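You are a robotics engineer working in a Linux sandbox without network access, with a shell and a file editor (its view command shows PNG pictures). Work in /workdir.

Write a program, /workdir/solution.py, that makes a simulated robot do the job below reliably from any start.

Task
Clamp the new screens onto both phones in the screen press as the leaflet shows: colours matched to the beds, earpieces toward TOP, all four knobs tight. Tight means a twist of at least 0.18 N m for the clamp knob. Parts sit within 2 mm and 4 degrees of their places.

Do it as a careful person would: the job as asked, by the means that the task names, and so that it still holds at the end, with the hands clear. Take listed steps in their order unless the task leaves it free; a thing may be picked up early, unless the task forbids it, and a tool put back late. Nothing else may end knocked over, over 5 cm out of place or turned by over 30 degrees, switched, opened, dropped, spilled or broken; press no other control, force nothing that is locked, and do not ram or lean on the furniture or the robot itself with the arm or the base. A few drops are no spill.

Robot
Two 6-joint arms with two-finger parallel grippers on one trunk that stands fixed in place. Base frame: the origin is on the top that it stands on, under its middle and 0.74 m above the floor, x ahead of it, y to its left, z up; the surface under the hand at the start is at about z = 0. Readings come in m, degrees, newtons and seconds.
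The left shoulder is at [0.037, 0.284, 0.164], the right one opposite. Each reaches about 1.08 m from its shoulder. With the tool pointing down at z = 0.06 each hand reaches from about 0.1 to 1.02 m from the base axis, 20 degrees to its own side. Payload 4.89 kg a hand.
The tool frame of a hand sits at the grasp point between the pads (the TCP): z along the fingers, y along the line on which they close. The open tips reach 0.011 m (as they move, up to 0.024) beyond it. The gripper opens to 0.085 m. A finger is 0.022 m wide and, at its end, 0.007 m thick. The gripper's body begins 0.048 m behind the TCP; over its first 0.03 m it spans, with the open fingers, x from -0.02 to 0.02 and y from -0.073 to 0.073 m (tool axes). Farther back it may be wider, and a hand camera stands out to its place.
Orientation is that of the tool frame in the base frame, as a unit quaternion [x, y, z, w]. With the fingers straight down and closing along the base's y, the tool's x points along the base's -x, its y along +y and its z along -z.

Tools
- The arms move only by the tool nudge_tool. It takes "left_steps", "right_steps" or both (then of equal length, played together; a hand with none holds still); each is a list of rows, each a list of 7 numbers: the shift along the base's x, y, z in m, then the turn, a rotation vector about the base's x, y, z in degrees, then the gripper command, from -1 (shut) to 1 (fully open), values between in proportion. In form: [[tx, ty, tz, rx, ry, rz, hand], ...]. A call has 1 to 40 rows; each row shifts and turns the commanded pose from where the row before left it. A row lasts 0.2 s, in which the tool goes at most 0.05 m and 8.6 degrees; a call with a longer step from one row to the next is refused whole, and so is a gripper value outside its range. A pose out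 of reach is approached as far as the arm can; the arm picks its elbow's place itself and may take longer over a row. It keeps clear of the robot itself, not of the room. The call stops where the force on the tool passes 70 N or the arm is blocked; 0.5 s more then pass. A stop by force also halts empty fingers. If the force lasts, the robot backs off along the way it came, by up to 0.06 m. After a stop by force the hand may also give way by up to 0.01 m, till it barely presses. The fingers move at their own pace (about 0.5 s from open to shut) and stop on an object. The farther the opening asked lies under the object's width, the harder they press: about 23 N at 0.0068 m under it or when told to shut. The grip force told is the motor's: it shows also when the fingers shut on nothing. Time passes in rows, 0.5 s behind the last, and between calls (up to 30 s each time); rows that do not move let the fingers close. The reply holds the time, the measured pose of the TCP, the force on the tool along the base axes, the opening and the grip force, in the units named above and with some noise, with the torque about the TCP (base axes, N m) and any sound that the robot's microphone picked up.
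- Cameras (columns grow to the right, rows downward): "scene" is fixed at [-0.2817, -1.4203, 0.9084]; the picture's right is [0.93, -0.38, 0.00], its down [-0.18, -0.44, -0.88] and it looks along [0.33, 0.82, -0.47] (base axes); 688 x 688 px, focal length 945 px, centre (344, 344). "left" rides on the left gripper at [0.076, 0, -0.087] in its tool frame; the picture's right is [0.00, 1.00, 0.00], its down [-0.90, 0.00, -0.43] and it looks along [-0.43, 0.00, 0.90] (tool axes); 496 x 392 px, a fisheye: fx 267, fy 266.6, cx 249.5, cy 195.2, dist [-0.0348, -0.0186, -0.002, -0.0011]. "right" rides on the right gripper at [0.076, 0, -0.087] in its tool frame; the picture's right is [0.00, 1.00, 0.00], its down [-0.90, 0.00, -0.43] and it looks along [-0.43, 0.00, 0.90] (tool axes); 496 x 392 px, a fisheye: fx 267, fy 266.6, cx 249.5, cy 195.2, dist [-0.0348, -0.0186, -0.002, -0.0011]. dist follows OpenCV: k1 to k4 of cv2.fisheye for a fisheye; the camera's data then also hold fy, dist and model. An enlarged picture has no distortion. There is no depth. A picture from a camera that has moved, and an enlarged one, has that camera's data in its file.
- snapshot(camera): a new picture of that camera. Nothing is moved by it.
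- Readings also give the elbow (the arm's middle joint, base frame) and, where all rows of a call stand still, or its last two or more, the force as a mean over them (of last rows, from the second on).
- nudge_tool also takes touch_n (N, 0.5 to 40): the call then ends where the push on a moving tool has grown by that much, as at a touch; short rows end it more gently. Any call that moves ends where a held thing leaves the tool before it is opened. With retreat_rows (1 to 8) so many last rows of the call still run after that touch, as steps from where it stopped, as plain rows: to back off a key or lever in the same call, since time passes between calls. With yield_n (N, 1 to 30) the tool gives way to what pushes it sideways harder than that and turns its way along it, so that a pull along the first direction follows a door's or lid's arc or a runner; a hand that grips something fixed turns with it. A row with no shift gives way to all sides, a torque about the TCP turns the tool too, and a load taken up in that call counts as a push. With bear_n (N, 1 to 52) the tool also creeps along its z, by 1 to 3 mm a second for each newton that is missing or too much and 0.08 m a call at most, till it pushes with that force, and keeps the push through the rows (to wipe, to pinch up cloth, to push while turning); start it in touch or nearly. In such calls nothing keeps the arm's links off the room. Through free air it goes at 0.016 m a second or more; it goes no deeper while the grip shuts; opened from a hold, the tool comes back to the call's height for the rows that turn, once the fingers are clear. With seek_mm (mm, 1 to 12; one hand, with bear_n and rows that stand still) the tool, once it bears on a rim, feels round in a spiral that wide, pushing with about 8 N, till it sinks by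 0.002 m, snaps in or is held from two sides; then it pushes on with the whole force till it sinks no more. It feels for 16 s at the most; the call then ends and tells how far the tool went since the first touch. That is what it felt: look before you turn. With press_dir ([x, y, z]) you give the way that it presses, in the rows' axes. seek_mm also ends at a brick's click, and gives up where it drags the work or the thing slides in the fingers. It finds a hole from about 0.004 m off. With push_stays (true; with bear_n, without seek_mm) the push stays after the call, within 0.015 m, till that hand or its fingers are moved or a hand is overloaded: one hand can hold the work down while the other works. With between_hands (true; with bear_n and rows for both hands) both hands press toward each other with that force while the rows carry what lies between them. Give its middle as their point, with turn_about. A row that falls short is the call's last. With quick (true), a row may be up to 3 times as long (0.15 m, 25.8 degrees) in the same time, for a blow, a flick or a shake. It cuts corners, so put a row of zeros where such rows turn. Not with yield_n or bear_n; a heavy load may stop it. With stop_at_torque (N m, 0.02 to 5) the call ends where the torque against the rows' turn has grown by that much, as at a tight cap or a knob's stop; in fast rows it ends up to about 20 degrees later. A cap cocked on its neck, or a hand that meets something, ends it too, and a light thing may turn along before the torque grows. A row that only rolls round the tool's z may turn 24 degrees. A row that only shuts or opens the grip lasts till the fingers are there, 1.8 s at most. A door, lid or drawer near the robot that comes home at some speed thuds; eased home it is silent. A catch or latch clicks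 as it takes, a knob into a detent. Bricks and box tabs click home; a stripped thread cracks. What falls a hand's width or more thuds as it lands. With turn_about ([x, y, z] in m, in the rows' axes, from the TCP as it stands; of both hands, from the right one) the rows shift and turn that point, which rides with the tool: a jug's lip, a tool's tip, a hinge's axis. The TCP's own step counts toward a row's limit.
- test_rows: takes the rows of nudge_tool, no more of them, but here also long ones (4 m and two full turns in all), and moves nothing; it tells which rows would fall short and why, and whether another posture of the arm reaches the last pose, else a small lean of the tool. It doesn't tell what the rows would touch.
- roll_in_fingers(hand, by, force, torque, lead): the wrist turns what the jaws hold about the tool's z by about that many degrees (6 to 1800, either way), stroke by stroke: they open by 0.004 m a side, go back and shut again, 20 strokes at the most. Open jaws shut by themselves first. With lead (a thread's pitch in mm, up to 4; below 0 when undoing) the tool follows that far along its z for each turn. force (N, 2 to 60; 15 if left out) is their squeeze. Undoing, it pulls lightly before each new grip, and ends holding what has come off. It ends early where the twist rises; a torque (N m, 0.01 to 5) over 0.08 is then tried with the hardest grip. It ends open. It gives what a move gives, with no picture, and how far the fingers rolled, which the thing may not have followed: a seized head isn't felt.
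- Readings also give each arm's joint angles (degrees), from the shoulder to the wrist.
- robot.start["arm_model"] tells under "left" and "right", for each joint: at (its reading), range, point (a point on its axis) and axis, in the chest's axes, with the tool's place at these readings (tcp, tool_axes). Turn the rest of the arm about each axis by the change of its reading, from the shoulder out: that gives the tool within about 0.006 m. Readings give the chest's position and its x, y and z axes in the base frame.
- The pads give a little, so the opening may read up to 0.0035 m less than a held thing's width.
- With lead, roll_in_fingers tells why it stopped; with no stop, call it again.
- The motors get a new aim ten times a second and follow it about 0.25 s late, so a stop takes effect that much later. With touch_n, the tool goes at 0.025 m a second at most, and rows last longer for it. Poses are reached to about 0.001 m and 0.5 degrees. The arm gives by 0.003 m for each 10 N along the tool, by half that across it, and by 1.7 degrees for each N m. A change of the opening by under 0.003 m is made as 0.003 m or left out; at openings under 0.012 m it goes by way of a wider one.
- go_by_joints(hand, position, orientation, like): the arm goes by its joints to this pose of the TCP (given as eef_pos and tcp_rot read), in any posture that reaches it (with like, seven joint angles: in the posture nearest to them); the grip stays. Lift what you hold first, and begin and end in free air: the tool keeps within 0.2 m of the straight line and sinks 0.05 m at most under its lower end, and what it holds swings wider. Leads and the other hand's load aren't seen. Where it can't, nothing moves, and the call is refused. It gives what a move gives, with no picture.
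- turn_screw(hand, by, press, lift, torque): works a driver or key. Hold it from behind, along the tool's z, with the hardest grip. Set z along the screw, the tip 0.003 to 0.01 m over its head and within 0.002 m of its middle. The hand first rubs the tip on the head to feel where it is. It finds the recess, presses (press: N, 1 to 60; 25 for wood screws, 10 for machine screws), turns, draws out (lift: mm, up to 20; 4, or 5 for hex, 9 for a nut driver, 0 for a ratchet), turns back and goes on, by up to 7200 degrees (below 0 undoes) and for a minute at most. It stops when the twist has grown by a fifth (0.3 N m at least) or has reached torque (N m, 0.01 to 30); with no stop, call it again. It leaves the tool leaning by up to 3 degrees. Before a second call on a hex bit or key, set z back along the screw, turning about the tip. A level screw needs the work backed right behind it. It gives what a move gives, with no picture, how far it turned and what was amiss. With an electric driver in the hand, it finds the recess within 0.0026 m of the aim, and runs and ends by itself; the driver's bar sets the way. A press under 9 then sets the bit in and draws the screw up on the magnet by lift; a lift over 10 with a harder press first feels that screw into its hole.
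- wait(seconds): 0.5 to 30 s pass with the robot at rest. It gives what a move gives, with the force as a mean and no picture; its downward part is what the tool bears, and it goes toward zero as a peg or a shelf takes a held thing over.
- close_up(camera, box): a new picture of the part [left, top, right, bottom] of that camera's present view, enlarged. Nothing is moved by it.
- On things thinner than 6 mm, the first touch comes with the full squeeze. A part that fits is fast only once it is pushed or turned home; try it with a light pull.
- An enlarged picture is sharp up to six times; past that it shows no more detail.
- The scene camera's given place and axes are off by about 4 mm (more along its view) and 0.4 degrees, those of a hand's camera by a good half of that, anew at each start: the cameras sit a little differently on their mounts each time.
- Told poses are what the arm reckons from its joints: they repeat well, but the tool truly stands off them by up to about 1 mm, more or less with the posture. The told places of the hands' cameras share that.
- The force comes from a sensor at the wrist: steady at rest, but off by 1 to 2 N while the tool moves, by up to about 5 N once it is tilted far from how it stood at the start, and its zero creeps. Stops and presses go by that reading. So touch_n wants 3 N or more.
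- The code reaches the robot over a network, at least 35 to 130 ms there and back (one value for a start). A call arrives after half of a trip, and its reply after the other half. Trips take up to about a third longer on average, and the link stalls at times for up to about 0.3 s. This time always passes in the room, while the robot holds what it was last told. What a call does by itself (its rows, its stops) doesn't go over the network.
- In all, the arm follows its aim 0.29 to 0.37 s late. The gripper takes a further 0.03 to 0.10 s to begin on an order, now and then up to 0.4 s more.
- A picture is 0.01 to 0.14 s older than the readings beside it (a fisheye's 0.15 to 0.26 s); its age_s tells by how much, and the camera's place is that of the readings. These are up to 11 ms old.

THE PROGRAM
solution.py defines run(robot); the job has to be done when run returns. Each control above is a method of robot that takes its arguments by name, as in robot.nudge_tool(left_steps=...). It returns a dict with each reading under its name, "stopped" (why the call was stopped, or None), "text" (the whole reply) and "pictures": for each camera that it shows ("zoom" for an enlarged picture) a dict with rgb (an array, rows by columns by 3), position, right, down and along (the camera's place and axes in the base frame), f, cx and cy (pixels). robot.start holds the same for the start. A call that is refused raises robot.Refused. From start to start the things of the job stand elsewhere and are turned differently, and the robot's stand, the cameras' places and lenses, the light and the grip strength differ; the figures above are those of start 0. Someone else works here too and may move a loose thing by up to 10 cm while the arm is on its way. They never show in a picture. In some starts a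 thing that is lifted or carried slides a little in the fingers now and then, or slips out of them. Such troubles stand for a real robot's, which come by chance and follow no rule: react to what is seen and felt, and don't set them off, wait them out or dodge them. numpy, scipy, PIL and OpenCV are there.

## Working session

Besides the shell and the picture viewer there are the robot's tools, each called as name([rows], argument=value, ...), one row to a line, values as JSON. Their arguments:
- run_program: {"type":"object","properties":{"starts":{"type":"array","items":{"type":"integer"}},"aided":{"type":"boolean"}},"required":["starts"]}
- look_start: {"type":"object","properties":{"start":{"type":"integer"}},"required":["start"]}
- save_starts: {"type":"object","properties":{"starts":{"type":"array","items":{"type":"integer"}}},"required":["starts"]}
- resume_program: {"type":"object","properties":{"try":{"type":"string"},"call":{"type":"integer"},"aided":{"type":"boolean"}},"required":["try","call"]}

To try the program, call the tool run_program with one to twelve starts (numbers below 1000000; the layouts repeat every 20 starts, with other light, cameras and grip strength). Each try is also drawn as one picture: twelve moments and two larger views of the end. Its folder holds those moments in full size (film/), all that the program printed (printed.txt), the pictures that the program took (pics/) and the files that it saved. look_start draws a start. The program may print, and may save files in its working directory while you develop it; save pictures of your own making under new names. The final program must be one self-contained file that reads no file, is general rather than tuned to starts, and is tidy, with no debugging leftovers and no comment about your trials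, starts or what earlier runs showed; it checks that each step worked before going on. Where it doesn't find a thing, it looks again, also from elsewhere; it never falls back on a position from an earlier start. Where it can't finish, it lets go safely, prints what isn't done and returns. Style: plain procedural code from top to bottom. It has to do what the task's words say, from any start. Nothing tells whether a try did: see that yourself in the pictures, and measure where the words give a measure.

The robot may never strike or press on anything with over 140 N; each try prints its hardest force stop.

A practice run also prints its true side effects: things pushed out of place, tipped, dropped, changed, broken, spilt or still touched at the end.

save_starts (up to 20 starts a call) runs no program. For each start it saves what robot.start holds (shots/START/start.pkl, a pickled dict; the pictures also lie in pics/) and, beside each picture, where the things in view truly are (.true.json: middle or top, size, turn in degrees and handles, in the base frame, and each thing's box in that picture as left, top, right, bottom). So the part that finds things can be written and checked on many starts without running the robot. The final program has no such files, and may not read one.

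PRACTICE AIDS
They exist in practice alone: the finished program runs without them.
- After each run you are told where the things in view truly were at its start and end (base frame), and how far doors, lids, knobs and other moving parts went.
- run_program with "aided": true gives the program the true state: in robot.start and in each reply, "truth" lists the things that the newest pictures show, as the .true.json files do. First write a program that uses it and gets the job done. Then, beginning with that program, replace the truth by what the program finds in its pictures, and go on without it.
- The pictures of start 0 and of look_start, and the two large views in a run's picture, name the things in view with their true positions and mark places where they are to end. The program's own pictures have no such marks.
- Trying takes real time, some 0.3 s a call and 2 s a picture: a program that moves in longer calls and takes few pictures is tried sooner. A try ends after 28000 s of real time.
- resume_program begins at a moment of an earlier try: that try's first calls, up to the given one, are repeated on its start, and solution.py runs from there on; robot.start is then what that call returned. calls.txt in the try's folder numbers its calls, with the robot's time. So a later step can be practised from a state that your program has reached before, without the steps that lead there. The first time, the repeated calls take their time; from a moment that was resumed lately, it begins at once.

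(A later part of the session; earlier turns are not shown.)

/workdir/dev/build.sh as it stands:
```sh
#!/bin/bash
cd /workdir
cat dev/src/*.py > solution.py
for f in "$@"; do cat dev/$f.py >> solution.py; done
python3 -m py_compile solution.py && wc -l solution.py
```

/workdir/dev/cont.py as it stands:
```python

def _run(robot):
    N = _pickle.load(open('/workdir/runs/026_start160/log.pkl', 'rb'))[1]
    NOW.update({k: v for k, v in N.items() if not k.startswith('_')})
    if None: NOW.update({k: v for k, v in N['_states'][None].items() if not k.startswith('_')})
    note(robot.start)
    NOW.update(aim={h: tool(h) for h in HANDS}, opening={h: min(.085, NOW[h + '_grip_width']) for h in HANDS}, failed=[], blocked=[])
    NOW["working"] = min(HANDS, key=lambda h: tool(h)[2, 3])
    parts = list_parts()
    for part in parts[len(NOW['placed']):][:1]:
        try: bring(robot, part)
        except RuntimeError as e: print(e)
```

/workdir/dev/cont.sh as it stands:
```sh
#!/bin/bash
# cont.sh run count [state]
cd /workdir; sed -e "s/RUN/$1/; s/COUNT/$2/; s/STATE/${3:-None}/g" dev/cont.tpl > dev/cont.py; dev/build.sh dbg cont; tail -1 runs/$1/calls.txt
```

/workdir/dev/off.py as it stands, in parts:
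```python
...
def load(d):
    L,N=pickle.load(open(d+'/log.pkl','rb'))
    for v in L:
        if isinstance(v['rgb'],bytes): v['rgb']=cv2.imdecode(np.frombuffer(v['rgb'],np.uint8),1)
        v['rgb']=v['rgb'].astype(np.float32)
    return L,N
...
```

```bash
cd /workdir; cat dev/cont.tpl; cat dev/dbg.py; ls runs | tail -20; ls runs/044_start214 | head -20; sed -n 180,226p runs/044_start214/calls.txt | cut -c1-150
```

```text
def _run(robot):
    N = _pickle.load(open('/workdir/runs/RUN/log.pkl', 'rb'))[1]
    NOW.update({k: v for k, v in N.items() if not k.startswith('_')})
    if STATE: NOW.update({k: v for k, v in N['_states'][STATE].items() if not k.startswith('_')})
    note(robot.start)
    NOW.update(opening={h: min(.085, NOW[h + '_grip_width']) for h in HANDS}, failed=[], blocked=[])
    NOW["working"] = min(HANDS, key=lambda h: tool(h)[2, 3])
    parts = list_parts()
    for part in parts[len(NOW['placed']):][:COUNT]:
        try: bring(robot, part)
        except RuntimeError as e: print(e)


# ---- development hooks
import pickle as _pickle, time as _time, traceback as _tb, warnings as _w
_LOG = []; _F = open('dbg.txt', 'w'); _T0 = _time.process_time()
def _show(p):
    if p is None: return None
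    return '[' + ' '.join(f'{v:.1f}' for v in [*(p[:3, 3] * 1000), *angles(p)]) + ']'
def _say(*a):
    print(f"{NOW.get('_clock', 0):6.1f} #{NOW.get('_calls', 0)}", *a, file=_F, flush=True)
def _wrap(name, after):
    f = globals()[name]
    def g(*a, **k):
        r = f(*a, **k); after(r, *a, **k); return r
    globals()[name] = g
class _Robot:
    def __init__(s, r): s.r = r; s.start = r.start; s.Refused = r.Refused
    def __getattr__(s, n):
        def g(**k):
            r = getattr(s.r, n)(**k)
            NOW['_calls'] = NOW.get('_calls', 0) + 1
            if 'clock' in r: NOW['_clock'] = r['clock']
            if 'truth' in r: NOW['_truth'] = r['truth']
            if n == 'test_rows':
                NOW['_tests'] = NOW.get('_tests', 0) + 1
                if 'every row is in reach' not in r['text']: _say('   test:', r['text'][:170].replace('\n', ' | '))
            elif n in ('nudge_tool', 'roll_in_fingers', 'wait'):
                extra = [''.join(l + '\n' for l in r['text'].split('chest axes')[-1].split('\n')[1:] if not l.startswith('head pan'))]
                o = {a: b for a, b in k.items() if 'steps' not in a}
                if (extra and extra[0].strip()) or o:
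                    h = 'left' if 'left_steps' in k or k.get('hand') == 'left' else 'right'
                    _say('   ', n, o, r[h + '_eef_pos'], r[h + '_grip_width'], r[h + '_ft_force'], (extra or [''])[0].replace('\n', ' | ').replace("the force on the tool changed by as much as was asked; the commanded pose now lies on the row's line, as far along as the tool got", 'touch')[:300])
            return r
        return g
def _looked(v, robot, hand, points):
    _LOG.append(dict(v, rgb=cv2.imencode('.jpg', v['rgb'].astype(np.uint8), [1, 95])[1].tobytes(), hand=hand, tool=tool(hand), points=points, tag=[f.name for f in _tb.extract_stack()[:-2] if f.name not in ('look_at', '<listcomp>')][-1], truth=NOW.get('_truth')))
_wrap('look', _looked)
_wrap('adjust', lambda r, *a: NOW.setdefault('_shares', []).append((int(r[1] - r[2]), round(float(r[1] / (r[1] + r[2])), 2))))
def _sh():
    s = NOW.pop('_shares', [])
    return s and (s[0], max(s))
_wrap('sight', lambda r, robot, hand, thing, g: _say(f' sight v{len(_LOG)-1}', r and (_show(r['pose']), 'rel', _show(inv(thing['pose']) @ r['pose'])), _sh()))
_wrap('measure_grip', lambda r, *a: _say(f' grip v{len(_LOG)-1}', 'UNSEEN' if r is None else _show(inv(NOW['grip']) @ r), _sh()))
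_wrap('plan_transfer', lambda r, robot, thing, *a: _say('CHOOSE', thing['kind'], thing['colour'], _show(thing['pose']), r and (r[0], _show(r[1] @ DOWN), _show(r[2])), 'cpu', round(_time.process_time() - _T0)))
_wrap('travel', lambda r, robot, hand, goal, *a: r or _say(' travel failed', hand, _show(goal @ DOWN), 'at', _show(tool(hand) @ DOWN)))
_wrap('settle', lambda r, robot, hand, goal: r or _say(' settle failed', _show(inv(goal) @ tool(hand))))
_wrap('pick', lambda r, robot, hand, *a: _say(' pick', r, NOW[hand + '_grip_width']))
_wrap('lower', lambda r, robot, hand, kind, place: _say(' lower', r, ((tool(hand) @ NOW['grip'] - place)[:3, 3] * 1000).round(1), round(gap(tool(hand) @ NOW['grip'], place)[1], 2)))
_wrap('put', lambda r, robot, hand, *a: r or _say(' PUT FAILED', holding(hand), _show(tool(hand) @ NOW['grip'])))
_wrap('bring', lambda r, *a: _say('DONE'))
_wrap('find_near', lambda r, views, part, spot: _say(f'NEAR v{len(_LOG)-1}', len(views), part['kind'], _show(spot), '->', r and _show(r['pose']), len(NOW.get('_shares', [])), _sh()))
_wrap('list_loose', lambda r, *a: _say(f'LOOSE v{len(_LOG)-1}', ' '.join(f"{t['kind']}({t['pose'][0,3]:.3f},{t['pose'][1,3]:.3f},v{t.get('votes', 0):.1f})" for t in NOW['loose'])))
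_wrap('find_room', lambda r, *a: _say('ROOM', round(r[0], 3), round(r[1], 3), _show(r[2])))
_wrap('calibrate', lambda r, robot, hand, rough: _say(f'CALIB v{len(_LOG)-1}', hand, r, _show(NOW['beds'].get(hand)), _show(NOW['correction'][hand]), NOW.get('white_side'), _sh()))
import copy as _copy
_STATES = {}
_br = bring
def bring(robot, part):
    _STATES[NOW.get('_calls', 0)] = _copy.deepcopy({k: v for k, v in NOW.items() if k not in ('lens', 'mat', '_truth')})
    _br(robot, part)
_run = run
def run(robot):
    try:
        _run(_Robot(robot))
    finally:
        _say('END tests', NOW.get('_tests'), 'cpu', round(_time.process_time() - _T0))
        _pickle.dump((_LOG, dict(NOW, _states=_STATES)), open('log.pkl', 'wb'))
_wrap('shove', lambda r, robot, thing: _say(' SHOVE', _show(tool(NOW['working']) @ DOWN)))
043_start207
043_start208
043_start209
043_start210
043_start211
044_start212
044_start213
044_start214
044_start215
044_start216
044_start217
044_start218
044_start219
044_start222
044_start223
044_start229
044_start232
045_start229
046_start212
047_start212
calls.txt
dbg.txt
film
film.png
log.pkl
pics
printed.txt
solution.py
180 316.2 s nudge_tool
181 317.5 s nudge_tool
182 319.8 s nudge_tool
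183 321.0 s nudge_tool
184 322.3 s nudge_tool
185 325.4 s nudge_tool
186 326.9 s nudge_tool
187 328.8 s nudge_tool
188 328.9 s test_rows
189 331.6 s nudge_tool
190 331.6 s close_up
191 331.8 s test_rows
192 334.1 s nudge_tool
193 334.1 s close_up
194 335.0 s test_rows
195 335.1 s test_rows
196 335.2 s test_rows
197 341.4 s nudge_tool
198 341.4 s close_up
199 341.6 s test_rows
200 343.9 s nudge_tool
201 343.9 s close_up
202 344.6 s test_rows
203 344.6 s test_rows
204 344.8 s test_rows
205 351.4 s nudge_tool
206 351.5 s close_up
207 351.6 s test_rows
208 353.9 s nudge_tool
209 354.0 s close_up
210 354.6 s test_rows
211 356.6 s nudge_tool
212 356.7 s test_rows
213 358.8 s nudge_tool
214 360.1 s nudge_tool
215 361.4 s nudge_tool
216 362.7 s nudge_tool
217 364.0 s nudge_tool
218 366.2 s nudge_tool
219 367.8 s nudge_tool
220 369.8 s nudge_tool
221 369.9 s test_rows
222 374.2 s nudge_tool
223 374.3 s test_rows
224 383.0 s nudge_tool
225 384.1 s nudge_tool
226 386.0 s nudge_tool
```

```bash
cd /workdir; grep -n -E "DONE|CHOOSE|left the tool|NEAR|PUT|LOOSE" runs/044_start214/dbg.txt | head -30 | cut -c1-220; python3 - <<'E'
import pickle
N=pickle.load(open('runs/044_start214/log.pkl','rb'))[1]
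print(list(N['_states']))
E
```

```text
2: 109.1 #59 LOOSE v15 knob(0.487,0.037,v9.6) pad(0.422,-0.049,v8.6) pad(0.390,0.286,v8.3) plate(0.427,-0.137,v7.9) body(0.266,-0.055,v7.3) body(0.232,0.293,v6.6) knob(0.406,-0.366,v5.7) plate(0.393,0.376,v5.7) screen(0.
5: 235.9 #124 CHOOSE body white [232.2 292.7 16.0 -4.0 0.0 0.0] ('right', '[0.0 0.0 10.0 0.0 0.0 0.0]', '[367.4 180.7 23.6 0.0 0.0 0.0]') cpu 16
13: 281.6 #154 DONE
14: 281.6 #156 CHOOSE body black [266.4 -55.3 16.0 4.0 0.0 0.0] ('right', '[0.0 0.0 10.0 -0.0 0.0 0.0]', '[367.5 88.7 23.6 0.0 0.0 0.0]') cpu 19
23: 334.1 #193 DONE
24: 334.1 #195 CHOOSE screen white [236.3 376.2 16.0 0.0 0.0 0.0] ('right', '[0.0 0.0 15.0 0.0 0.0 0.0]', '[367.4 180.7 26.6 0.0 0.0 0.0]') cpu 21
27: 343.9 #203 CHOOSE screen white [235.8 379.5 13.0 -2.1 -0.2 -0.6] ('right', '[0.0 0.0 15.0 180.0 0.0 0.0]', '[367.4 180.7 26.6 0.0 0.0 0.0]') cpu 22
31: 374.2 #222     nudge_tool {} [0.3677, 0.1805, 0.0958] 0.0229 [-0.6, 0.7, 0.5] stopped in row 19 (right hand): the held thing left the tool; the commanded pose is now the measured one | 
33: 374.2 #222  PUT FAILED False [367.6 180.8 80.3 -0.1 0.3 -0.2]
34: 399.4 #236 NEAR v51 4 screen [367.6 180.8 80.3 -0.1 0.3 -0.2] -> None 98 ((-258, 0.36), (210, 0.61))
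35: 526.0 #292 LOOSE v67 knob(0.487,0.037,v9.6) pad(0.422,-0.049,v8.6) pad(0.390,0.286,v8.3) plate(0.427,-0.137,v7.9) knob(0.406,-0.366,v5.7) plate(0.393,0.376,v5.7) screen(0.270,-0.144,v5.5) knob(0.344,0.556,v4.0) knob(
36: 549.2 #304 NEAR v71 4 screen [367.4 180.7 26.6 0.0 0.0 0.0] -> None 98 ((-296, 0.34), (192, 0.6))
37: 678.8 #360 LOOSE v87 knob(0.487,0.037,v9.6) pad(0.422,-0.049,v8.6) pad(0.390,0.286,v8.3) plate(0.427,-0.137,v7.9) knob(0.406,-0.366,v5.7) plate(0.393,0.376,v5.7) screen(0.270,-0.144,v5.5) knob(0.344,0.556,v4.0) knob(
38: 707.8 #373 NEAR v91 4 screen [368.0 180.1 27.1 -0.0 0.0 0.0] -> None 98 ((-246, 0.37), (194, 0.6))
39: 836.1 #429 LOOSE v107 knob(0.487,0.037,v9.6) pad(0.422,-0.049,v8.6) pad(0.390,0.286,v8.3) plate(0.427,-0.137,v7.9) knob(0.406,-0.366,v5.7) plate(0.393,0.376,v5.7) screen(0.270,-0.144,v5.5) knob(0.344,0.556,v4.0) knob
40: 859.4 #441 NEAR v111 4 screen [367.4 180.7 26.6 0.0 0.0 0.0] -> None 98 ((-262, 0.36), (166, 0.59))
41: 986.5 #497 LOOSE v127 knob(0.487,0.037,v9.6) pad(0.422,-0.049,v8.6) pad(0.390,0.286,v8.3) plate(0.427,-0.137,v7.9) knob(0.406,-0.366,v5.7) plate(0.393,0.376,v5.7) screen(0.270,-0.144,v5.5) knob(0.344,0.556,v4.0) knob
42:1016.5 #510 NEAR v131 4 screen [368.0 180.1 27.1 -0.0 0.0 0.0] -> None 98 ((-248, 0.37), (180, 0.6))
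43:1146.7 #566 LOOSE v147 knob(0.487,0.037,v9.6) pad(0.422,-0.049,v8.6) pad(0.390,0.286,v8.3) plate(0.427,-0.137,v7.9) knob(0.406,-0.366,v5.7) plate(0.393,0.376,v5.7) screen(0.270,-0.144,v5.5) knob(0.344,0.556,v4.0) knob
44:1170.4 #578 NEAR v151 4 screen [367.4 180.7 26.6 0.0 0.0 0.0] -> None 98 ((-244, 0.37), (252, 0.64))
45:1298.6 #634 LOOSE v167 knob(0.487,0.037,v9.6) pad(0.422,-0.049,v8.6) pad(0.390,0.286,v8.3) plate(0.427,-0.137,v7.9) knob(0.406,-0.366,v5.7) plate(0.393,0.376,v5.7) screen(0.270,-0.144,v5.5) knob(0.344,0.556,v4.0) knob
46:1327.2 #647 NEAR v171 4 screen [368.0 180.1 27.1 -0.0 0.0 0.0] -> None 98 ((-240, 0.37), (122, 0.57))
47:1453.8 #703 LOOSE v187 knob(0.487,0.037,v9.6) pad(0.422,-0.049,v8.6) pad(0.390,0.286,v8.3) plate(0.427,-0.137,v7.9) knob(0.406,-0.366,v5.7) plate(0.393,0.376,v5.7) screen(0.270,-0.144,v5.5) knob(0.344,0.556,v4.0) knob
48:1477.0 #715 NEAR v191 4 screen [367.4 180.7 26.6 0.0 0.0 0.0] -> None 98 ((-290, 0.34), (230, 0.62))
49:1606.7 #771 LOOSE v207 knob(0.487,0.037,v9.6) pad(0.422,-0.049,v8.6) pad(0.390,0.286,v8.3) plate(0.427,-0.137,v7.9) knob(0.406,-0.366,v5.7) plate(0.393,0.376,v5.7) screen(0.270,-0.144,v5.5) knob(0.344,0.556,v4.0) knob
50:1635.4 #784 NEAR v211 4 screen [368.0 180.1 27.1 -0.0 0.0 0.0] -> None 98 ((-262, 0.36), (214, 0.62))
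51:1764.0 #840 LOOSE v227 knob(0.487,0.037,v9.6) pad(0.422,-0.049,v8.6) pad(0.390,0.286,v8.3) plate(0.427,-0.137,v7.9) knob(0.406,-0.366,v5.7) plate(0.393,0.376,v5.7) screen(0.270,-0.144,v5.5) knob(0.344,0.556,v4.0) knob
52:1787.5 #852 NEAR v231 4 screen [367.4 180.7 26.6 0.0 0.0 0.0] -> None 98 ((-280, 0.35), (242, 0.63))
53:1914.5 #908 LOOSE v247 knob(0.487,0.037,v9.6) pad(0.422,-0.049,v8.6) pad(0.390,0.286,v8.3) plate(0.427,-0.137,v7.9) knob(0.406,-0.366,v5.7) plate(0.393,0.376,v5.7) screen(0.270,-0.144,v5.5) knob(0.344,0.556,v4.0) knob
54:1943.3 #921 NEAR v251 4 screen [368.0 180.1 27.1 -0.0 0.0 0.0] -> None 98 ((-264, 0.36), (178, 0.6))
[117, 154, 193]
```

```bash
cd /workdir; dev/cont.sh 044_start214 1 193
```

```text
1515 solution.py
1745 3864.2 s nudge_tool
```

resume_program(try="044_start214", call=222, aided=true)

```text
start 214: the program ran to its end; ended at 1044 s after 270 calls; force stops 0; side effects: none; picture: runs/048_start214/film.png
truly, at the start (base frame, m): white phone body middle [0.233, 0.292, 0.015], turned -92.0 degrees; white phone screen middle [0.236, 0.38, 0.012], turned -92.0 degrees; rubber pad middle [0.389, 0.286, 0.013], turned -92.0 degrees; pressure plate middle [0.392, 0.374, 0.014], turned -92.0 degrees; clamp bar middle [0.482, 0.479, 0.005], turned -91.0 degrees; black phone body middle [0.266, -0.054, 0.015], turned -88.0 degrees; black phone screen middle [0.269, -0.142, 0.012], turned -88.0 degrees; rubber pad middle [0.422, -0.048, 0.013], turned -88.0 degrees; pressure plate middle [0.425, -0.136, 0.014], turned -88.0 degrees; clamp bar middle [0.312, -0.326, 0.005], turned 38.0 degrees; clamp knob middle [0.444, 0.597, 0.01], turned -177.0 degrees; clamp knob middle [0.346, 0.562, 0.01], turned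 -32.0 degrees; clamp knob middle [0.41, -0.363, 0.01], turned -6.0 degrees; clamp knob middle [0.487, 0.038, 0.01], turned -157.0 degrees; press leaflet middle [0.629, 0.196, 0.133], turned -90.0 degrees; ribbed screen rest middle [0.346, -0.095, 0.006], turned -88.0 degrees
truly, at the end (base frame, m): white phone body middle [0.368, 0.181, 0.02], turned -90.0 degrees; white phone screen middle [0.368, 0.181, 0.025], turned -90.0 degrees; rubber pad middle [0.398, 0.294, 0.013], turned -72.0 degrees; pressure plate middle [0.39, 0.384, 0.014], turned -91.0 degrees; clamp bar middle [0.482, 0.479, 0.005], turned -91.0 degrees; black phone body middle [0.368, 0.089, 0.02], turned -90.0 degrees; black phone screen middle [0.269, -0.142, 0.012], turned -88.0 degrees; rubber pad middle [0.422, -0.048, 0.013], turned -88.0 degrees; pressure plate middle [0.425, -0.136, 0.014], turned -88.0 degrees; clamp bar middle [0.312, -0.326, 0.005], turned 38.0 degrees; clamp knob middle [0.444, 0.597, 0.01], turned -177.0 degrees; clamp knob middle [0.346, 0.562, 0.01], turned -32.0 degrees; clamp knob middle [0.41, -0.363, 0.01], turned -6.0 degrees; clamp knob middle [0.487, 0.038, 0.01], turned -157.0 degrees; ribbed screen rest middle [0.311, 0.341, 0.006], turned -91.0 degrees; press leaflet middle [0.629, 0.196, 0.133], turned -90.0 degrees
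```

```bash
cd /workdir; cut -c1-260 runs/048_start214/dbg.txt; cat runs/048_start214/printed.txt
```

```text
 376.0 #3 CHOOSE screen white [236.3 376.2 16.0 0.0 0.0 0.0] ('right', '[0.0 0.0 15.0 0.0 0.0 0.0]', '[367.4 180.7 26.6 0.0 0.0 0.0]') cpu 0
 385.6 #9  sight v1 None ((-142, 0.35), (-52, 0.44))
 385.6 #9  travel failed right [232.9 384.1 241.9 -66.9 -10.0 0.0] at [236.6 376.2 101.5 -0.0 0.1 -0.1]
 404.0 #22 NEAR v5 4 screen [236.3 376.2 16.0 0.0 0.0 0.0] -> [359.5 228.2 25.1 0.4 -0.3 -42.4] 7 ((-22, 0.48), (438, 0.8))
 437.3 #29 CHOOSE screen white [359.5 228.2 25.1 0.4 -0.3 -42.4] ('left', '[-45.0 0.0 17.2 -0.0 15.0 -0.0]', '[175.0 175.0 3.0 0.4 0.0 0.0]') cpu 19
 451.3 #36  sight v7 ('[360.8 227.8 25.2 0.2 -0.3 -43.6]', 'rel', '[1.3 -0.4 -0.2 -0.1 0.1 -1.2]') ((302, 0.83), (302, 0.83))
 463.9 #45     nudge_tool {'touch_n': 5} [0.3181, 0.246, 0.0447] 0.0692 [0.0, 2.0, 4.4] stopped in row 5 (left hand): touch | 
 465.8 #46  pick False 0.0692
 465.8 #46 CHOOSE screen white [360.8 227.8 25.2 0.2 -0.3 -43.6] None cpu 24
 501.9 #56     nudge_tool {'touch_n': 5} [0.3608, 0.1938, 0.0677] 0.0 [0.1, 0.8, 1.0] 
 507.1 #57     nudge_tool {'touch_n': 12} [0.3613, 0.2313, 0.0666] 0.0 [0.1, 0.3, 0.6] 
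 508.8 #58  SHOVE [360.9 230.9 126.8 179.9 -0.1 -0.1]
 534.1 #72 NEAR v11 4 screen [360.8 227.8 25.2 0.2 -0.3 -43.6] -> [359.8 231.6 24.3 0.4 0.6 -41.8] 7 ((-236, 0.37), (386, 0.71))
 534.1 #72 CHOOSE screen white [359.8 231.6 24.3 0.4 0.6 -41.8] None cpu 41
 559.8 #77     nudge_tool {'touch_n': 5} [0.3601, 0.1953, 0.0643] 0.0 [-0.3, -0.1, 1.7] 
 565.1 #78     nudge_tool {'touch_n': 12} [0.3603, 0.2351, 0.067] 0.0 [0.3, 0.0, 1.1] 
 566.8 #79  SHOVE [359.6 235.1 127.2 -179.3 0.6 0.1]
 592.1 #93 NEAR v15 4 screen [359.8 231.6 24.3 0.4 0.6 -41.8] -> [359.9 233.1 23.4 -0.1 0.3 -39.8] 7 ((-190, 0.4), (426, 0.73))
 592.1 #93 CHOOSE screen white [359.9 233.1 23.4 -0.1 0.3 -39.8] None cpu 54
 613.7 #98     nudge_tool {'touch_n': 5} [0.3599, 0.1965, 0.064] 0.0 [-0.5, 0.5, 1.5] 
 618.8 #99     nudge_tool {'touch_n': 12} [0.3597, 0.2368, 0.0631] 0.0 [-0.2, 0.5, 1.0] 
 620.4 #100  SHOVE [359.8 236.7 123.5 -179.9 0.2 -0.2]
 645.7 #114 NEAR v19 4 screen [359.9 233.1 23.4 -0.1 0.3 -39.8] -> [360.2 235.4 23.0 0.2 0.3 -39.5] 7 ((-236, 0.37), (376, 0.7))
 645.7 #114 CHOOSE screen white [360.2 235.4 23.0 0.2 0.3 -39.5] None cpu 69
 669.8 #119     nudge_tool {'touch_n': 5} [0.3596, 0.1993, 0.0643] 0.0 [0.0, 0.7, 1.4] 
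 674.9 #120     nudge_tool {'touch_n': 12} [0.3601, 0.2392, 0.0629] 0.0 [-0.2, 0.2, 1.2] 
 676.6 #121  SHOVE [360.1 239.7 122.4 -179.5 -0.1 -0.2]
 701.9 #135 NEAR v23 4 screen [360.2 235.4 23.0 0.2 0.3 -39.5] -> [360.3 236.3 21.9 -0.0 0.3 -37.1] 7 ((-250, 0.37), (400, 0.72))
 701.9 #135 CHOOSE screen white [360.3 236.3 21.9 -0.0 0.3 -37.1] None cpu 93
 735.6 #140     nudge_tool {'touch_n': 5} [0.3602, 0.2004, 0.061] 0.0 [-0.6, 0.6, 1.0] 
 740.7 #141     nudge_tool {'touch_n': 12} [0.3593, 0.2374, 0.0605] 0.0 [-0.3, 0.1, 0.6] 
 742.6 #142  SHOVE [359.9 237.7 120.9 -179.9 0.2 -0.2]
 767.9 #156 NEAR v27 4 screen [360.3 236.3 21.9 -0.0 0.3 -37.1] -> [360.6 240.4 20.9 -0.1 0.3 -33.3] 7 ((-146, 0.42), (426, 0.73))
 767.9 #156 CHOOSE screen white [360.6 240.4 20.9 -0.1 0.3 -33.3] None cpu 107
 790.0 #161     nudge_tool {'touch_n': 5} [0.3609, 0.2031, 0.0595] 0.0 [-0.4, 0.8, 1.2] 
 795.1 #162     nudge_tool {'touch_n': 12} [0.3612, 0.2409, 0.0588] 0.0 [-0.9, 0.0, 0.9] 
 796.8 #163  SHOVE [361.2 240.8 118.7 -179.9 -0.3 0.2]
 822.1 #177 NEAR v31 4 screen [360.6 240.4 20.9 -0.1 0.3 -33.3] -> [360.5 241.5 19.7 0.1 0.3 -29.4] 7 ((-128, 0.43), (460, 0.75))
 822.1 #177 CHOOSE screen white [360.5 241.5 19.7 0.1 0.3 -29.4] None cpu 127
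 851.7 #182     nudge_tool {'touch_n': 5} [0.3604, 0.2029, 0.0554] 0.0 [-0.3, 1.0, 0.4] 
 856.8 #183     nudge_tool {'touch_n': 12} [0.3603, 0.2411, 0.0552] 0.0 [-0.4, 0.3, 0.3] 
 858.5 #184  SHOVE [360.0 240.6 115.6 -179.8 -0.2 0.3]
 883.8 #198 NEAR v35 4 screen [360.5 241.5 19.7 0.1 0.3 -29.4] -> [360.5 249.0 11.5 -0.3 -0.1 -10.0] 7 ((596, 0.82), (596, 0.82))
 883.8 #198 CHOOSE screen white [360.5 249.0 11.5 -0.3 -0.1 -10.0] None cpu 148
 913.9 #203     nudge_tool {'touch_n': 5} [0.4366, 0.2486, 0.034] 0.0 [-0.8, 0.8, 0.8] 
 919.0 #204     nudge_tool {'touch_n': 12} [0.3967, 0.2488, 0.0341] 0.0 [0.1, 1.3, 0.2] 
 920.7 #205  SHOVE [396.4 248.6 94.8 179.7 0.3 -0.2]
 946.0 #219 NEAR v39 4 screen [360.5 249.0 11.5 -0.3 -0.1 -10.0] -> [323.5 249.1 11.4 -0.1 0.0 -9.8] 7 ((70, 0.54), (574, 0.81))
 978.8 #225 CHOOSE screen white [323.5 249.1 11.4 -0.1 0.0 -9.8] ('left', '[-27.0 0.0 17.2 -0.0 15.0 -0.0]', '[368.0 180.1 27.1 -0.0 0.0 0.0]') cpu 169
 988.9 #231  sight v41 ('[324.0 248.9 11.2 -0.3 -0.5 -10.6]', 'rel', '[0.6 -0.1 -0.3 -0.2 -0.5 -0.7]') ((268, 0.79), (274, 0.8))
1001.9 #240     nudge_tool {'touch_n': 5} [0.2973, 0.2531, 0.0296] 0.0692 [-0.4, 1.1, -0.2] stopped in row 8 (left hand): touch | 
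1008.8 #244  pick True 0.0567
1012.8 #247  grip v42 [-4.8 0.9 0.6 -0.3 0.1 -0.3] ((67, 0.66), (67, 0.66))
1015.6 #250  grip v43 [2.1 -0.1 -0.5 -0.0 1.5 0.9] ((61, 0.65), (61, 0.65))
1027.1 #256     nudge_tool {'touch_n': 4} [0.3445, 0.1808, 0.0509] 0.0567 [-1.0, 0.8, 1.1] stopped in row 15 (left hand): touch | 
1031.0 #259     nudge_tool {'touch_n': 4} [0.344, 0.1807, 0.0509] 0.0567 [-1.1, 0.7, 1.1] stopped in row 3 (left hand): touch | 
1034.8 #262     nudge_tool {'touch_n': 4} [0.3431, 0.1804, 0.0503] 0.0567 [-0.9, 0.8, 1.2] stopped in row 3 (left hand): touch | 
1034.8 #262  lower True [-1.   0.1  2.8] 0.5
1043.5 #270  sight v45 ('[367.5 179.9 26.6 -0.3 -0.1 -0.4]', 'rel', '[-0.5 -0.2 -0.5 -0.2 -0.1 -0.4]') ((352, 0.88), (354, 0.88))
1043.5 #270 DONE
1043.5 #270 END tests 75 cpu 173
```

View /workdir/runs/048_start214/film.png

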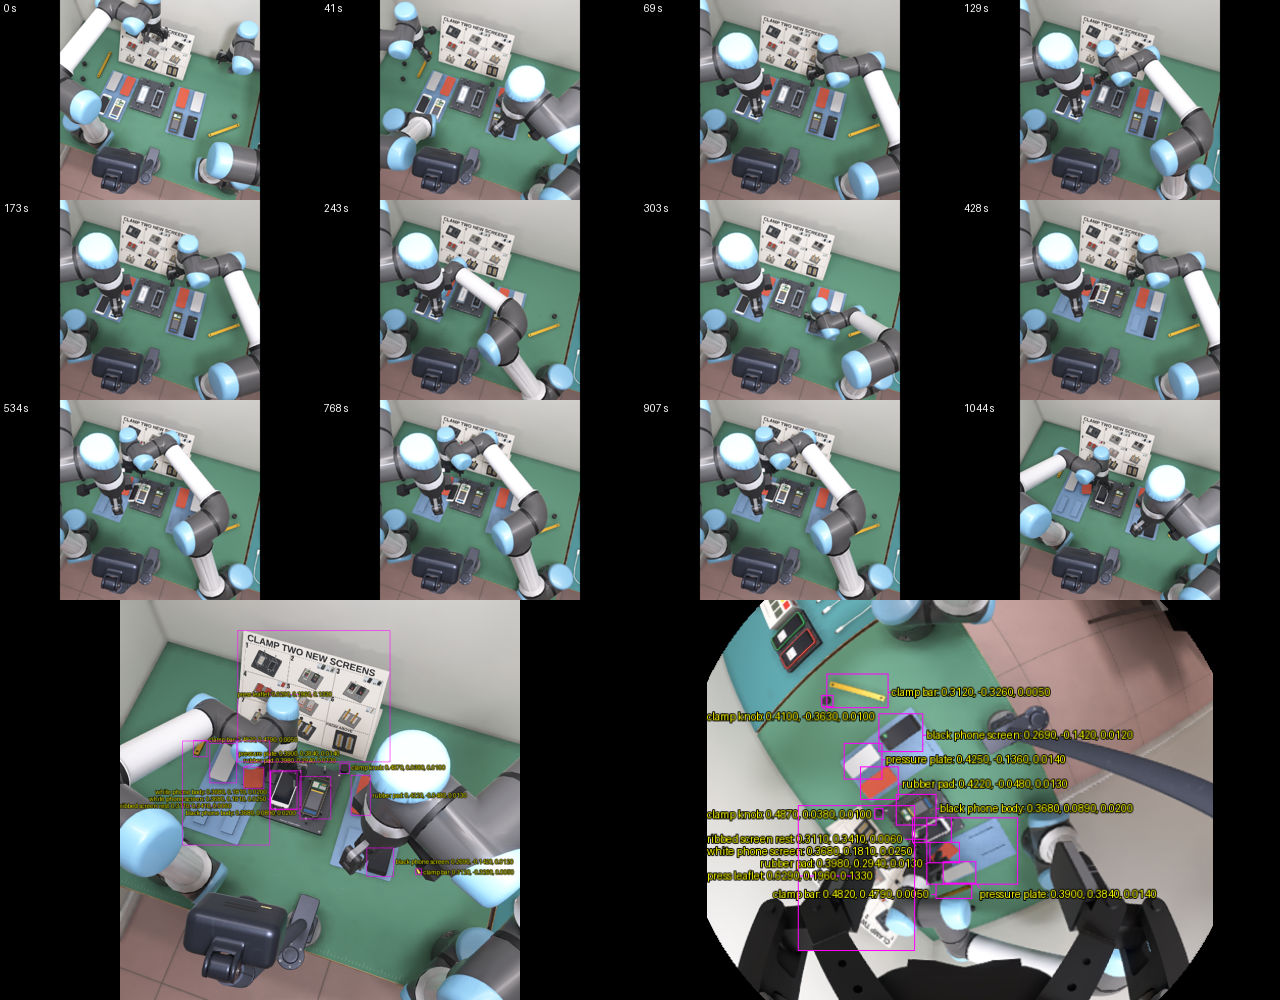

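```bash
cd /workdir; dev/build.sh dbg
```

```text
1503 solution.py
```

run_program(starts=[232,229,212,203,217,220,221,224], aided=true)

```text
start 232: the program ran to its end; ended at 2449 s after 1065 calls; force stops 0; side effects: none; picture: runs/049_start232/film.png
truly, at the start (base frame, m): white phone body middle [0.133, 0.197, 0.015], turned -82.0 degrees; white phone screen middle [0.121, 0.284, 0.012], turned -82.0 degrees; rubber pad middle [0.288, 0.219, 0.013], turned -82.0 degrees; pressure plate middle [0.275, 0.306, 0.014], turned -82.0 degrees; clamp bar middle [0.256, 0.526, 0.005], turned -152.0 degrees; black phone body middle [0.127, -0.142, 0.015], turned -84.0 degrees; black phone screen middle [0.136, -0.23, 0.012], turned -84.0 degrees; rubber pad middle [0.282, -0.126, 0.013], turned -84.0 degrees; pressure plate middle [0.291, -0.214, 0.014], turned -84.0 degrees; clamp bar middle [0.219, -0.469, 0.005], turned 99.0 degrees; clamp knob middle [0.473, 0.409, 0.01], turned 153.0 degrees; clamp knob middle [0.145, 0.516, 0.01], turned 10.0 degrees; clamp knob middle [0.406, -0.249, 0.01], turned -57.0 degrees; clamp knob middle [-0.001, -0.251, 0.01], turned -157.0 degrees; press leaflet middle [0.491, 0.027, 0.133], turned -92.0 degrees
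truly, at the end (base frame, m): white phone body middle [0.218, 0.081, 0.02], turned -90.0 degrees; white phone screen middle [0.219, 0.081, 0.025], turned -90.0 degrees; rubber pad middle [0.218, 0.081, 0.028], turned -90.0 degrees; pressure plate middle [0.218, 0.082, 0.033], turned -90.0 degrees; clamp bar middle [0.219, 0.081, 0.041], turned -90.0 degrees; black phone body middle [0.218, -0.011, 0.02], turned -90.0 degrees; black phone screen middle [0.218, -0.011, 0.025], turned -90.0 degrees; rubber pad middle [0.218, -0.011, 0.028], turned -90.0 degrees; pressure plate middle [0.218, -0.011, 0.033], turned -90.0 degrees; clamp bar middle [0.218, -0.011, 0.041], turned 90.0 degrees; clamp knob middle [0.302, -0.011, 0.057], turned 128.0 degrees; clamp knob middle [0.134, -0.011, 0.057], turned -72.0 degrees; clamp knob middle [0.302, 0.081, 0.057], turned -28.0 degrees; clamp knob middle [0.134, 0.081, 0.057], turned 151.0 degrees; press leaflet middle [0.491, 0.027, 0.133], turned -92.0 degrees; ribbed screen rest middle [0.209, -0.178, 0.006], turned -84.0 degrees
Both screens are clamped and all four knobs are tight.

start 229: the program ran to its end; ended at 2461 s after 1005 calls; force stops 0; side effects: none; picture: runs/049_start229/film.png
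truly, at the start (base frame, m): white phone body middle [0.157, 0.12, 0.015], turned -75.0 degrees; white phone screen middle [0.135, 0.205, 0.012], turned -75.0 degrees; rubber pad middle [0.308, 0.16, 0.013], turned -75.0 degrees; pressure plate middle [0.286, 0.245, 0.014], turned -75.0 degrees; clamp bar middle [0.287, 0.37, 0.005], turned 84.0 degrees; black phone body middle [0.191, -0.157, 0.015], turned -91.0 degrees; black phone screen middle [0.189, -0.245, 0.012], turned -91.0 degrees; rubber pad middle [0.346, -0.159, 0.013], turned -91.0 degrees; pressure plate middle [0.345, -0.247, 0.014], turned -91.0 degrees; clamp bar middle [0.236, -0.377, 0.005], turned -89.0 degrees; clamp knob middle [0.273, 0.454, 0.01], turned 132.0 degrees; clamp knob middle [0.46, 0.277, 0.01], turned -80.0 degrees; clamp knob middle [0.396, -0.338, 0.01], turned 87.0 degrees; clamp knob middle [0.514, -0.306, 0.01], turned -134.0 degrees; press leaflet middle [0.567, 0.0, 0.133], turned -91.0 degrees; red phone middle [0.346, -0.73, 0.029], turned -90.0 degrees
truly, at the end (base frame, m): white phone body middle [0.318, 0.031, 0.02], turned -90.0 degrees; white phone screen middle [0.318, 0.031, 0.025], turned -90.0 degrees; rubber pad middle [0.318, 0.031, 0.028], turned -90.0 degrees; pressure plate middle [0.318, 0.031, 0.033], turned -90.0 degrees; clamp bar middle [0.318, 0.03, 0.041], turned 90.0 degrees; black phone body middle [0.318, -0.061, 0.02], turned -90.0 degrees; black phone screen middle [0.318, -0.061, 0.025], turned -90.0 degrees; rubber pad middle [0.318, -0.061, 0.028], turned -90.0 degrees; pressure plate middle [0.318, -0.061, 0.033], turned -90.0 degrees; clamp bar middle [0.318, -0.061, 0.041], turned -90.0 degrees; clamp knob middle [0.402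, -0.061, 0.057], turned 94.0 degrees; clamp knob middle [0.234, 0.031, 0.057], turned -150.0 degrees; clamp knob middle [0.234, -0.061, 0.057], turned 47.0 degrees; clamp knob middle [0.402, 0.031, 0.057], turned -172.0 degrees; press leaflet middle [0.567, 0.0, 0.133], turned -91.0 degrees; ribbed screen rest middle [0.222, 0.182, 0.006], turned -75.0 degrees
Both screens are clamped and all four knobs are tight.

start 212: the program ran to its end; ended at 2646 s after 1262 calls; force stops 0; side effects: none; picture: runs/049_start212/film.png
truly, at the start (base frame, m): white phone body middle [0.133, 0.197, 0.015], turned -82.0 degrees; white phone screen middle [0.121, 0.284, 0.012], turned -82.0 degrees; rubber pad middle [0.288, 0.219, 0.013], turned -82.0 degrees; pressure plate middle [0.275, 0.306, 0.014], turned -82.0 degrees; clamp bar middle [0.256, 0.526, 0.005], turned -152.0 degrees; black phone body middle [0.127, -0.142, 0.015], turned -84.0 degrees; black phone screen middle [0.136, -0.23, 0.012], turned -84.0 degrees; rubber pad middle [0.282, -0.126, 0.013], turned -84.0 degrees; pressure plate middle [0.291, -0.214, 0.014], turned -84.0 degrees; clamp bar middle [0.219, -0.469, 0.005], turned 99.0 degrees; clamp knob middle [0.473, 0.409, 0.01], turned 153.0 degrees; clamp knob middle [0.145, 0.516, 0.01], turned 10.0 degrees; clamp knob middle [0.407, -0.248, 0.01], turned -57.0 degrees; clamp knob middle [-0.001, -0.251, 0.01], turned -157.0 degrees; press leaflet middle [0.491, 0.027, 0.133], turned -92.0 degrees; ribbed screen rest middle [0.209, -0.178, 0.006], turned -84.0 degrees
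truly, at the end (base frame, m): white phone body middle [0.218, 0.081, 0.02], turned -90.0 degrees; white phone screen middle [0.218, 0.081, 0.025], turned -90.0 degrees; rubber pad middle [0.218, 0.081, 0.028], turned -90.0 degrees; pressure plate middle [0.218, 0.081, 0.033], turned -90.0 degrees; clamp bar middle [0.218, 0.081, 0.041], turned -90.0 degrees; black phone body middle [0.218, -0.011, 0.02], turned -90.0 degrees; black phone screen middle [0.218, -0.011, 0.025], turned -90.0 degrees; rubber pad middle [0.218, -0.011, 0.028], turned -90.0 degrees; pressure plate middle [0.218, -0.011, 0.033], turned -90.0 degrees; clamp bar middle [0.219, -0.011, 0.041], turned 90.0 degrees; clamp knob middle [0.302, -0.011, 0.057], turned 88.0 degrees; clamp knob middle [0.134, -0.011, 0.057], turned -11.0 degrees; clamp knob middle [0.302, 0.081, 0.057], turned -93.0 degrees; clamp knob middle [0.134, 0.081, 0.057], turned 128.0 degrees; press leaflet middle [0.491, 0.027, 0.133], turned -92.0 degrees; ribbed screen rest middle [0.21, -0.184, 0.006], turned -85.0 degrees
Both screens are clamped and all four knobs are tight.

start 203: the program ran to its end; ended at 2325 s after 1090 calls; force stops 0; side effects: none; picture: runs/049_start203/film.png
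truly, at the start (base frame, m): white phone body middle [0.177, 0.155, 0.015], turned -98.0 degrees; white phone screen middle [0.19, 0.242, 0.012], turned -98.0 degrees; rubber pad middle [0.332, 0.133, 0.013], turned -98.0 degrees; pressure plate middle [0.344, 0.22, 0.014], turned -98.0 degrees; clamp bar middle [0.484, 0.367, 0.005], turned -18.0 degrees; black phone body middle [0.096, -0.172, 0.015], turned -100.0 degrees; black phone screen middle [0.08, -0.258, 0.012], turned -100.0 degrees; rubber pad middle [0.25, -0.2, 0.013], turned -100.0 degrees; pressure plate middle [0.234, -0.287, 0.014], turned -100.0 degrees; clamp bar middle [0.282, -0.463, 0.005], turned 3.0 degrees; clamp knob middle [0.354, 0.379, 0.01], turned 54.0 degrees; clamp knob middle [0.285, 0.494, 0.01], turned -151.0 degrees; clamp knob middle [0.224, -0.421, 0.01], turned -172.0 degrees; clamp knob middle [0.386, -0.359, 0.01], turned -64.0 degrees; press leaflet middle [0.545, 0.001, 0.133], turned -91.0 degrees; red phone middle [0.296, -0.73, 0.029], turned -90.0 degrees
truly, at the end (base frame, m): white phone body middle [0.268, 0.031, 0.02], turned -90.0 degrees; white phone screen middle [0.268, 0.031, 0.025], turned -90.0 degrees; rubber pad middle [0.268, 0.031, 0.028], turned -90.0 degrees; pressure plate middle [0.268, 0.03, 0.033], turned -90.0 degrees; clamp bar middle [0.267, 0.03, 0.041], turned -90.0 degrees; black phone body middle [0.268, -0.061, 0.02], turned -90.0 degrees; rubber pad middle [0.268, -0.061, 0.028], turned -90.0 degrees; pressure plate middle [0.268, -0.061, 0.033], turned -90.0 degrees; clamp bar middle [0.268, -0.061, 0.041], turned 90.0 degrees; clamp knob middle [0.184, 0.031, 0.057], turned -3.0 degrees; clamp knob middle [0.352, -0.061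, 0.057], turned 167.0 degrees; clamp knob middle [0.184, -0.061, 0.057], turned 139.0 degrees; clamp knob middle [0.352, 0.031, 0.057], turned -72.0 degrees; press leaflet middle [0.545, 0.001, 0.133], turned -91.0 degrees; ribbed screen rest middle [0.261, 0.188, 0.006], turned -98.0 degrees
Both screens are clamped and all four knobs are tight.

start 217: the program ran to its end; ended at 2118 s after 909 calls; force stops 1, the hardest at 70 N; side effects: none; picture: runs/049_start217/film.png
truly, at the start (base frame, m): white phone body middle [0.217, 0.303, 0.015], turned -84.0 degrees; white phone screen middle [0.207, 0.391, 0.012], turned -84.0 degrees; rubber pad middle [0.372, 0.32, 0.013], turned -84.0 degrees; pressure plate middle [0.362, 0.408, 0.014], turned -84.0 degrees; clamp bar middle [0.365, 0.517, 0.005], turned -91.0 degrees; black phone body middle [0.263, -0.068, 0.015], turned -75.0 degrees; black phone screen middle [0.285, -0.153, 0.012], turned -75.0 degrees; rubber pad middle [0.414, -0.029, 0.013], turned -75.0 degrees; pressure plate middle [0.436, -0.114, 0.014], turned -75.0 degrees; clamp bar middle [0.281, -0.318, 0.005], turned -130.0 degrees; clamp knob middle [0.264, 0.624, 0.01], turned 106.0 degrees; clamp knob middle [0.497, 0.491, 0.01], turned 93.0 degrees; clamp knob middle [0.623, -0.164, 0.01], turned -95.0 degrees; clamp knob middle [0.497, -0.295, 0.01], turned -167.0 degrees; ribbed screen rest middle [0.35, -0.091, 0.006], turned -75.0 degrees; press leaflet middle [0.649, 0.122, 0.133], turned -91.0 degrees
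truly, at the end (base frame, m): white phone body middle [0.368, 0.181, 0.02], turned -90.0 degrees; white phone screen middle [0.368, 0.181, 0.025], turned -90.0 degrees; rubber pad middle [0.368, 0.18, 0.028], turned -90.0 degrees; pressure plate middle [0.368, 0.181, 0.033], turned -90.0 degrees; clamp bar middle [0.368, 0.181, 0.041], turned -90.0 degrees; black phone body middle [0.368, 0.089, 0.02], turned -90.0 degrees; black phone screen middle [0.368, 0.089, 0.025], turned -90.0 degrees; rubber pad middle [0.368, 0.089, 0.028], turned -90.0 degrees; pressure plate middle [0.368, 0.089, 0.033], turned -91.0 degrees; clamp bar middle [0.368, 0.088, 0.041], turned -90.0 degrees; clamp knob middle [0.452, 0.089, 0.057], turned 62.0 degrees; clamp knob middle [0.284, 0.181, 0.057], turned 61.0 degrees; clamp knob middle [0.452, 0.181, 0.057], turned -138.0 degrees; clamp knob middle [0.284, 0.089, 0.057], turned 146.0 degrees; ribbed screen rest middle [0.35, -0.091, 0.006], turned -75.0 degrees; press leaflet middle [0.649, 0.122, 0.133], turned -91.0 degrees
Both screens are clamped and all four knobs are tight.

start 220: the program ran to its end; ended at 2287 s after 952 calls; force stops 0; side effects: none; picture: runs/049_start220/film.png
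truly, at the start (base frame, m): white phone body middle [0.212, 0.332, 0.015], turned -94.0 degrees; white phone screen middle [0.219, 0.42, 0.012], turned -94.0 degrees; rubber pad middle [0.368, 0.321, 0.013], turned -94.0 degrees; pressure plate middle [0.374, 0.409, 0.014], turned -94.0 degrees; clamp bar middle [0.396, 0.247, 0.005], turned 91.0 degrees; black phone body middle [0.272, -0.048, 0.015], turned -89.0 degrees; black phone screen middle [0.273, -0.136, 0.012], turned -89.0 degrees; rubber pad middle [0.428, -0.047, 0.013], turned -89.0 degrees; pressure plate middle [0.429, -0.135, 0.014], turned -89.0 degrees; clamp bar middle [0.385, -0.395, 0.005], turned -95.0 degrees; clamp knob middle [0.276, 0.567, 0.01], turned 129.0 degrees; clamp knob middle [0.431, 0.551, 0.01], turned 156.0 degrees; clamp knob middle [0.422, -0.258, 0.01], turned -114.0 degrees; clamp knob middle [0.358, -0.316, 0.01], turned -109.0 degrees; press leaflet middle [0.63, 0.08, 0.133], turned -91.0 degrees; ribbed screen rest middle [0.293, 0.371, 0.006], turned -94.0 degrees
truly, at the end (base frame, m): white phone body middle [0.368, 0.181, 0.02], turned -90.0 degrees; white phone screen middle [0.368, 0.181, 0.025], turned -90.0 degrees; rubber pad middle [0.368, 0.18, 0.028], turned -90.0 degrees; pressure plate middle [0.368, 0.181, 0.033], turned -90.0 degrees; clamp bar middle [0.368, 0.18, 0.041], turned 90.0 degrees; black phone body middle [0.368, 0.089, 0.02], turned -90.0 degrees; black phone screen middle [0.368, 0.089, 0.025], turned -90.0 degrees; rubber pad middle [0.368, 0.089, 0.028], turned -90.0 degrees; pressure plate middle [0.368, 0.089, 0.033], turned -90.0 degrees; clamp bar middle [0.368, 0.088, 0.041], turned -90.0 degrees; clamp knob middle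 [0.284, 0.181, 0.057], turned 83.0 degrees; clamp knob middle [0.452, 0.181, 0.057], turned 109.0 degrees; clamp knob middle [0.284, 0.089, 0.057], turned -156.0 degrees; clamp knob middle [0.452, 0.089, 0.057], turned -151.0 degrees; press leaflet middle [0.63, 0.08, 0.133], turned -91.0 degrees; ribbed screen rest middle [0.35, -0.092, 0.006], turned -89.0 degrees
Both screens are clamped and all four knobs are tight.

start 221: the program ran to its end; ended at 2251 s after 1004 calls; force stops 0; side effects: none; picture: runs/049_start221/film.png
truly, at the start (base frame, m): white phone body middle [0.209, 0.283, 0.015], turned -83.0 degrees; white phone screen middle [0.198, 0.37, 0.012], turned -83.0 degrees; rubber pad middle [0.364, 0.303, 0.013], turned -83.0 degrees; pressure plate middle [0.352, 0.391, 0.014], turned -83.0 degrees; clamp bar middle [0.236, 0.556, 0.005], turned -152.0 degrees; black phone body middle [0.271, -0.047, 0.015], turned -84.0 degrees; black phone screen middle [0.281, -0.135, 0.012], turned -84.0 degrees; rubber pad middle [0.426, -0.03, 0.013], turned -84.0 degrees; pressure plate middle [0.436, -0.117, 0.014], turned -84.0 degrees; clamp bar middle [0.539, -0.34, 0.005], turned -46.0 degrees; clamp knob middle [0.32, 0.578, 0.01], turned -170.0 degrees; clamp knob middle [0.486, 0.459, 0.01], turned -92.0 degrees; clamp knob middle [0.23, -0.235, 0.01], turned -95.0 degrees; clamp knob middle [0.402, -0.372, 0.01], turned 55.0 degrees; press leaflet middle [0.639, 0.177, 0.133], turned -88.0 degrees; ribbed screen rest middle [0.354, -0.082, 0.006], turned -84.0 degrees
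truly, at the end (base frame, m): white phone body middle [0.368, 0.181, 0.02], turned -90.0 degrees; white phone screen middle [0.368, 0.181, 0.025], turned -90.0 degrees; rubber pad middle [0.368, 0.181, 0.028], turned -90.0 degrees; pressure plate middle [0.368, 0.181, 0.033], turned -90.0 degrees; clamp bar middle [0.368, 0.181, 0.041], turned 90.0 degrees; black phone body middle [0.368, 0.089, 0.02], turned -90.0 degrees; black phone screen middle [0.368, 0.089, 0.025], turned -90.0 degrees; rubber pad middle [0.368, 0.089, 0.028], turned -90.0 degrees; pressure plate middle [0.368, 0.089, 0.033], turned -90.0 degrees; clamp bar middle [0.368, 0.09, 0.041], turned -90.0 degrees; clamp knob middle [0.452, 0.181, 0.057], turned 156.0 degrees; clamp knob middle [0.284, 0.181, 0.057], turned -126.0 degrees; clamp knob middle [0.284, 0.089, 0.057], turned -129.0 degrees; clamp knob middle [0.452, 0.089, 0.057], turned 7.0 degrees; ribbed screen rest middle [0.354, -0.082, 0.006], turned -84.0 degrees; press leaflet middle [0.639, 0.177, 0.133], turned -88.0 degrees
Both screens are clamped and all four knobs are tight.

start 224: the program ran to its end; ended at 2354 s after 1027 calls; force stops 0; side effects: none; picture: runs/049_start224/film.png
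truly, at the start (base frame, m): white phone body middle [0.231, 0.241, 0.015], turned -84.0 degrees; white phone screen middle [0.221, 0.329, 0.012], turned -84.0 degrees; rubber pad middle [0.386, 0.259, 0.013], turned -84.0 degrees; pressure plate middle [0.376, 0.346, 0.014], turned -84.0 degrees; clamp bar middle [0.487, 0.472, 0.005], turned -178.0 degrees; black phone body middle [0.202, -0.087, 0.015], turned -85.0 degrees; black phone screen middle [0.209, -0.174, 0.012], turned -85.0 degrees; rubber pad middle [0.357, -0.074, 0.013], turned -85.0 degrees; pressure plate middle [0.364, -0.162, 0.014], turned -85.0 degrees; clamp bar middle [0.211, -0.311, 0.005], turned -101.0 degrees; clamp knob middle [0.335, 0.517, 0.01], turned -148.0 degrees; clamp knob middle [0.232, 0.439, 0.01], turned -17.0 degrees; clamp knob middle [0.502, -0.266, 0.01], turned 157.0 degrees; clamp knob middle [0.528, -0.357, 0.01], turned 125.0 degrees; press leaflet middle [0.591, 0.11, 0.133], turned -88.0 degrees; ribbed screen rest middle [0.303, 0.294, 0.006], turned -84.0 degrees
truly, at the end (base frame, m): white phone body middle [0.317, 0.131, 0.02], turned -90.0 degrees; white phone screen middle [0.318, 0.131, 0.025], turned -90.0 degrees; rubber pad middle [0.318, 0.131, 0.028], turned -90.0 degrees; pressure plate middle [0.318, 0.131, 0.033], turned -90.0 degrees; clamp bar middle [0.318, 0.039, 0.041], turned -90.0 degrees; black phone body middle [0.318, 0.039, 0.02], turned -90.0 degrees; black phone screen middle [0.318, 0.039, 0.025], turned -90.0 degrees; rubber pad middle [0.318, 0.039, 0.028], turned -90.0 degrees; pressure plate middle [0.318, 0.039, 0.033], turned -90.0 degrees; clamp bar middle [0.318, 0.131, 0.041], turned -90.0 degrees; clamp knob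 middle [0.402, 0.131, 0.056], turned 158.0 degrees; clamp knob middle [0.234, 0.131, 0.057], turned -164.0 degrees; clamp knob middle [0.234, 0.039, 0.057], turned 110.0 degrees; clamp knob middle [0.402, 0.039, 0.057], turned 79.0 degrees; press leaflet middle [0.591, 0.11, 0.133], turned -88.0 degrees; ribbed screen rest middle [0.283, -0.124, 0.006], turned -85.0 degrees
Both screens are clamped and all four knobs are tight.
```

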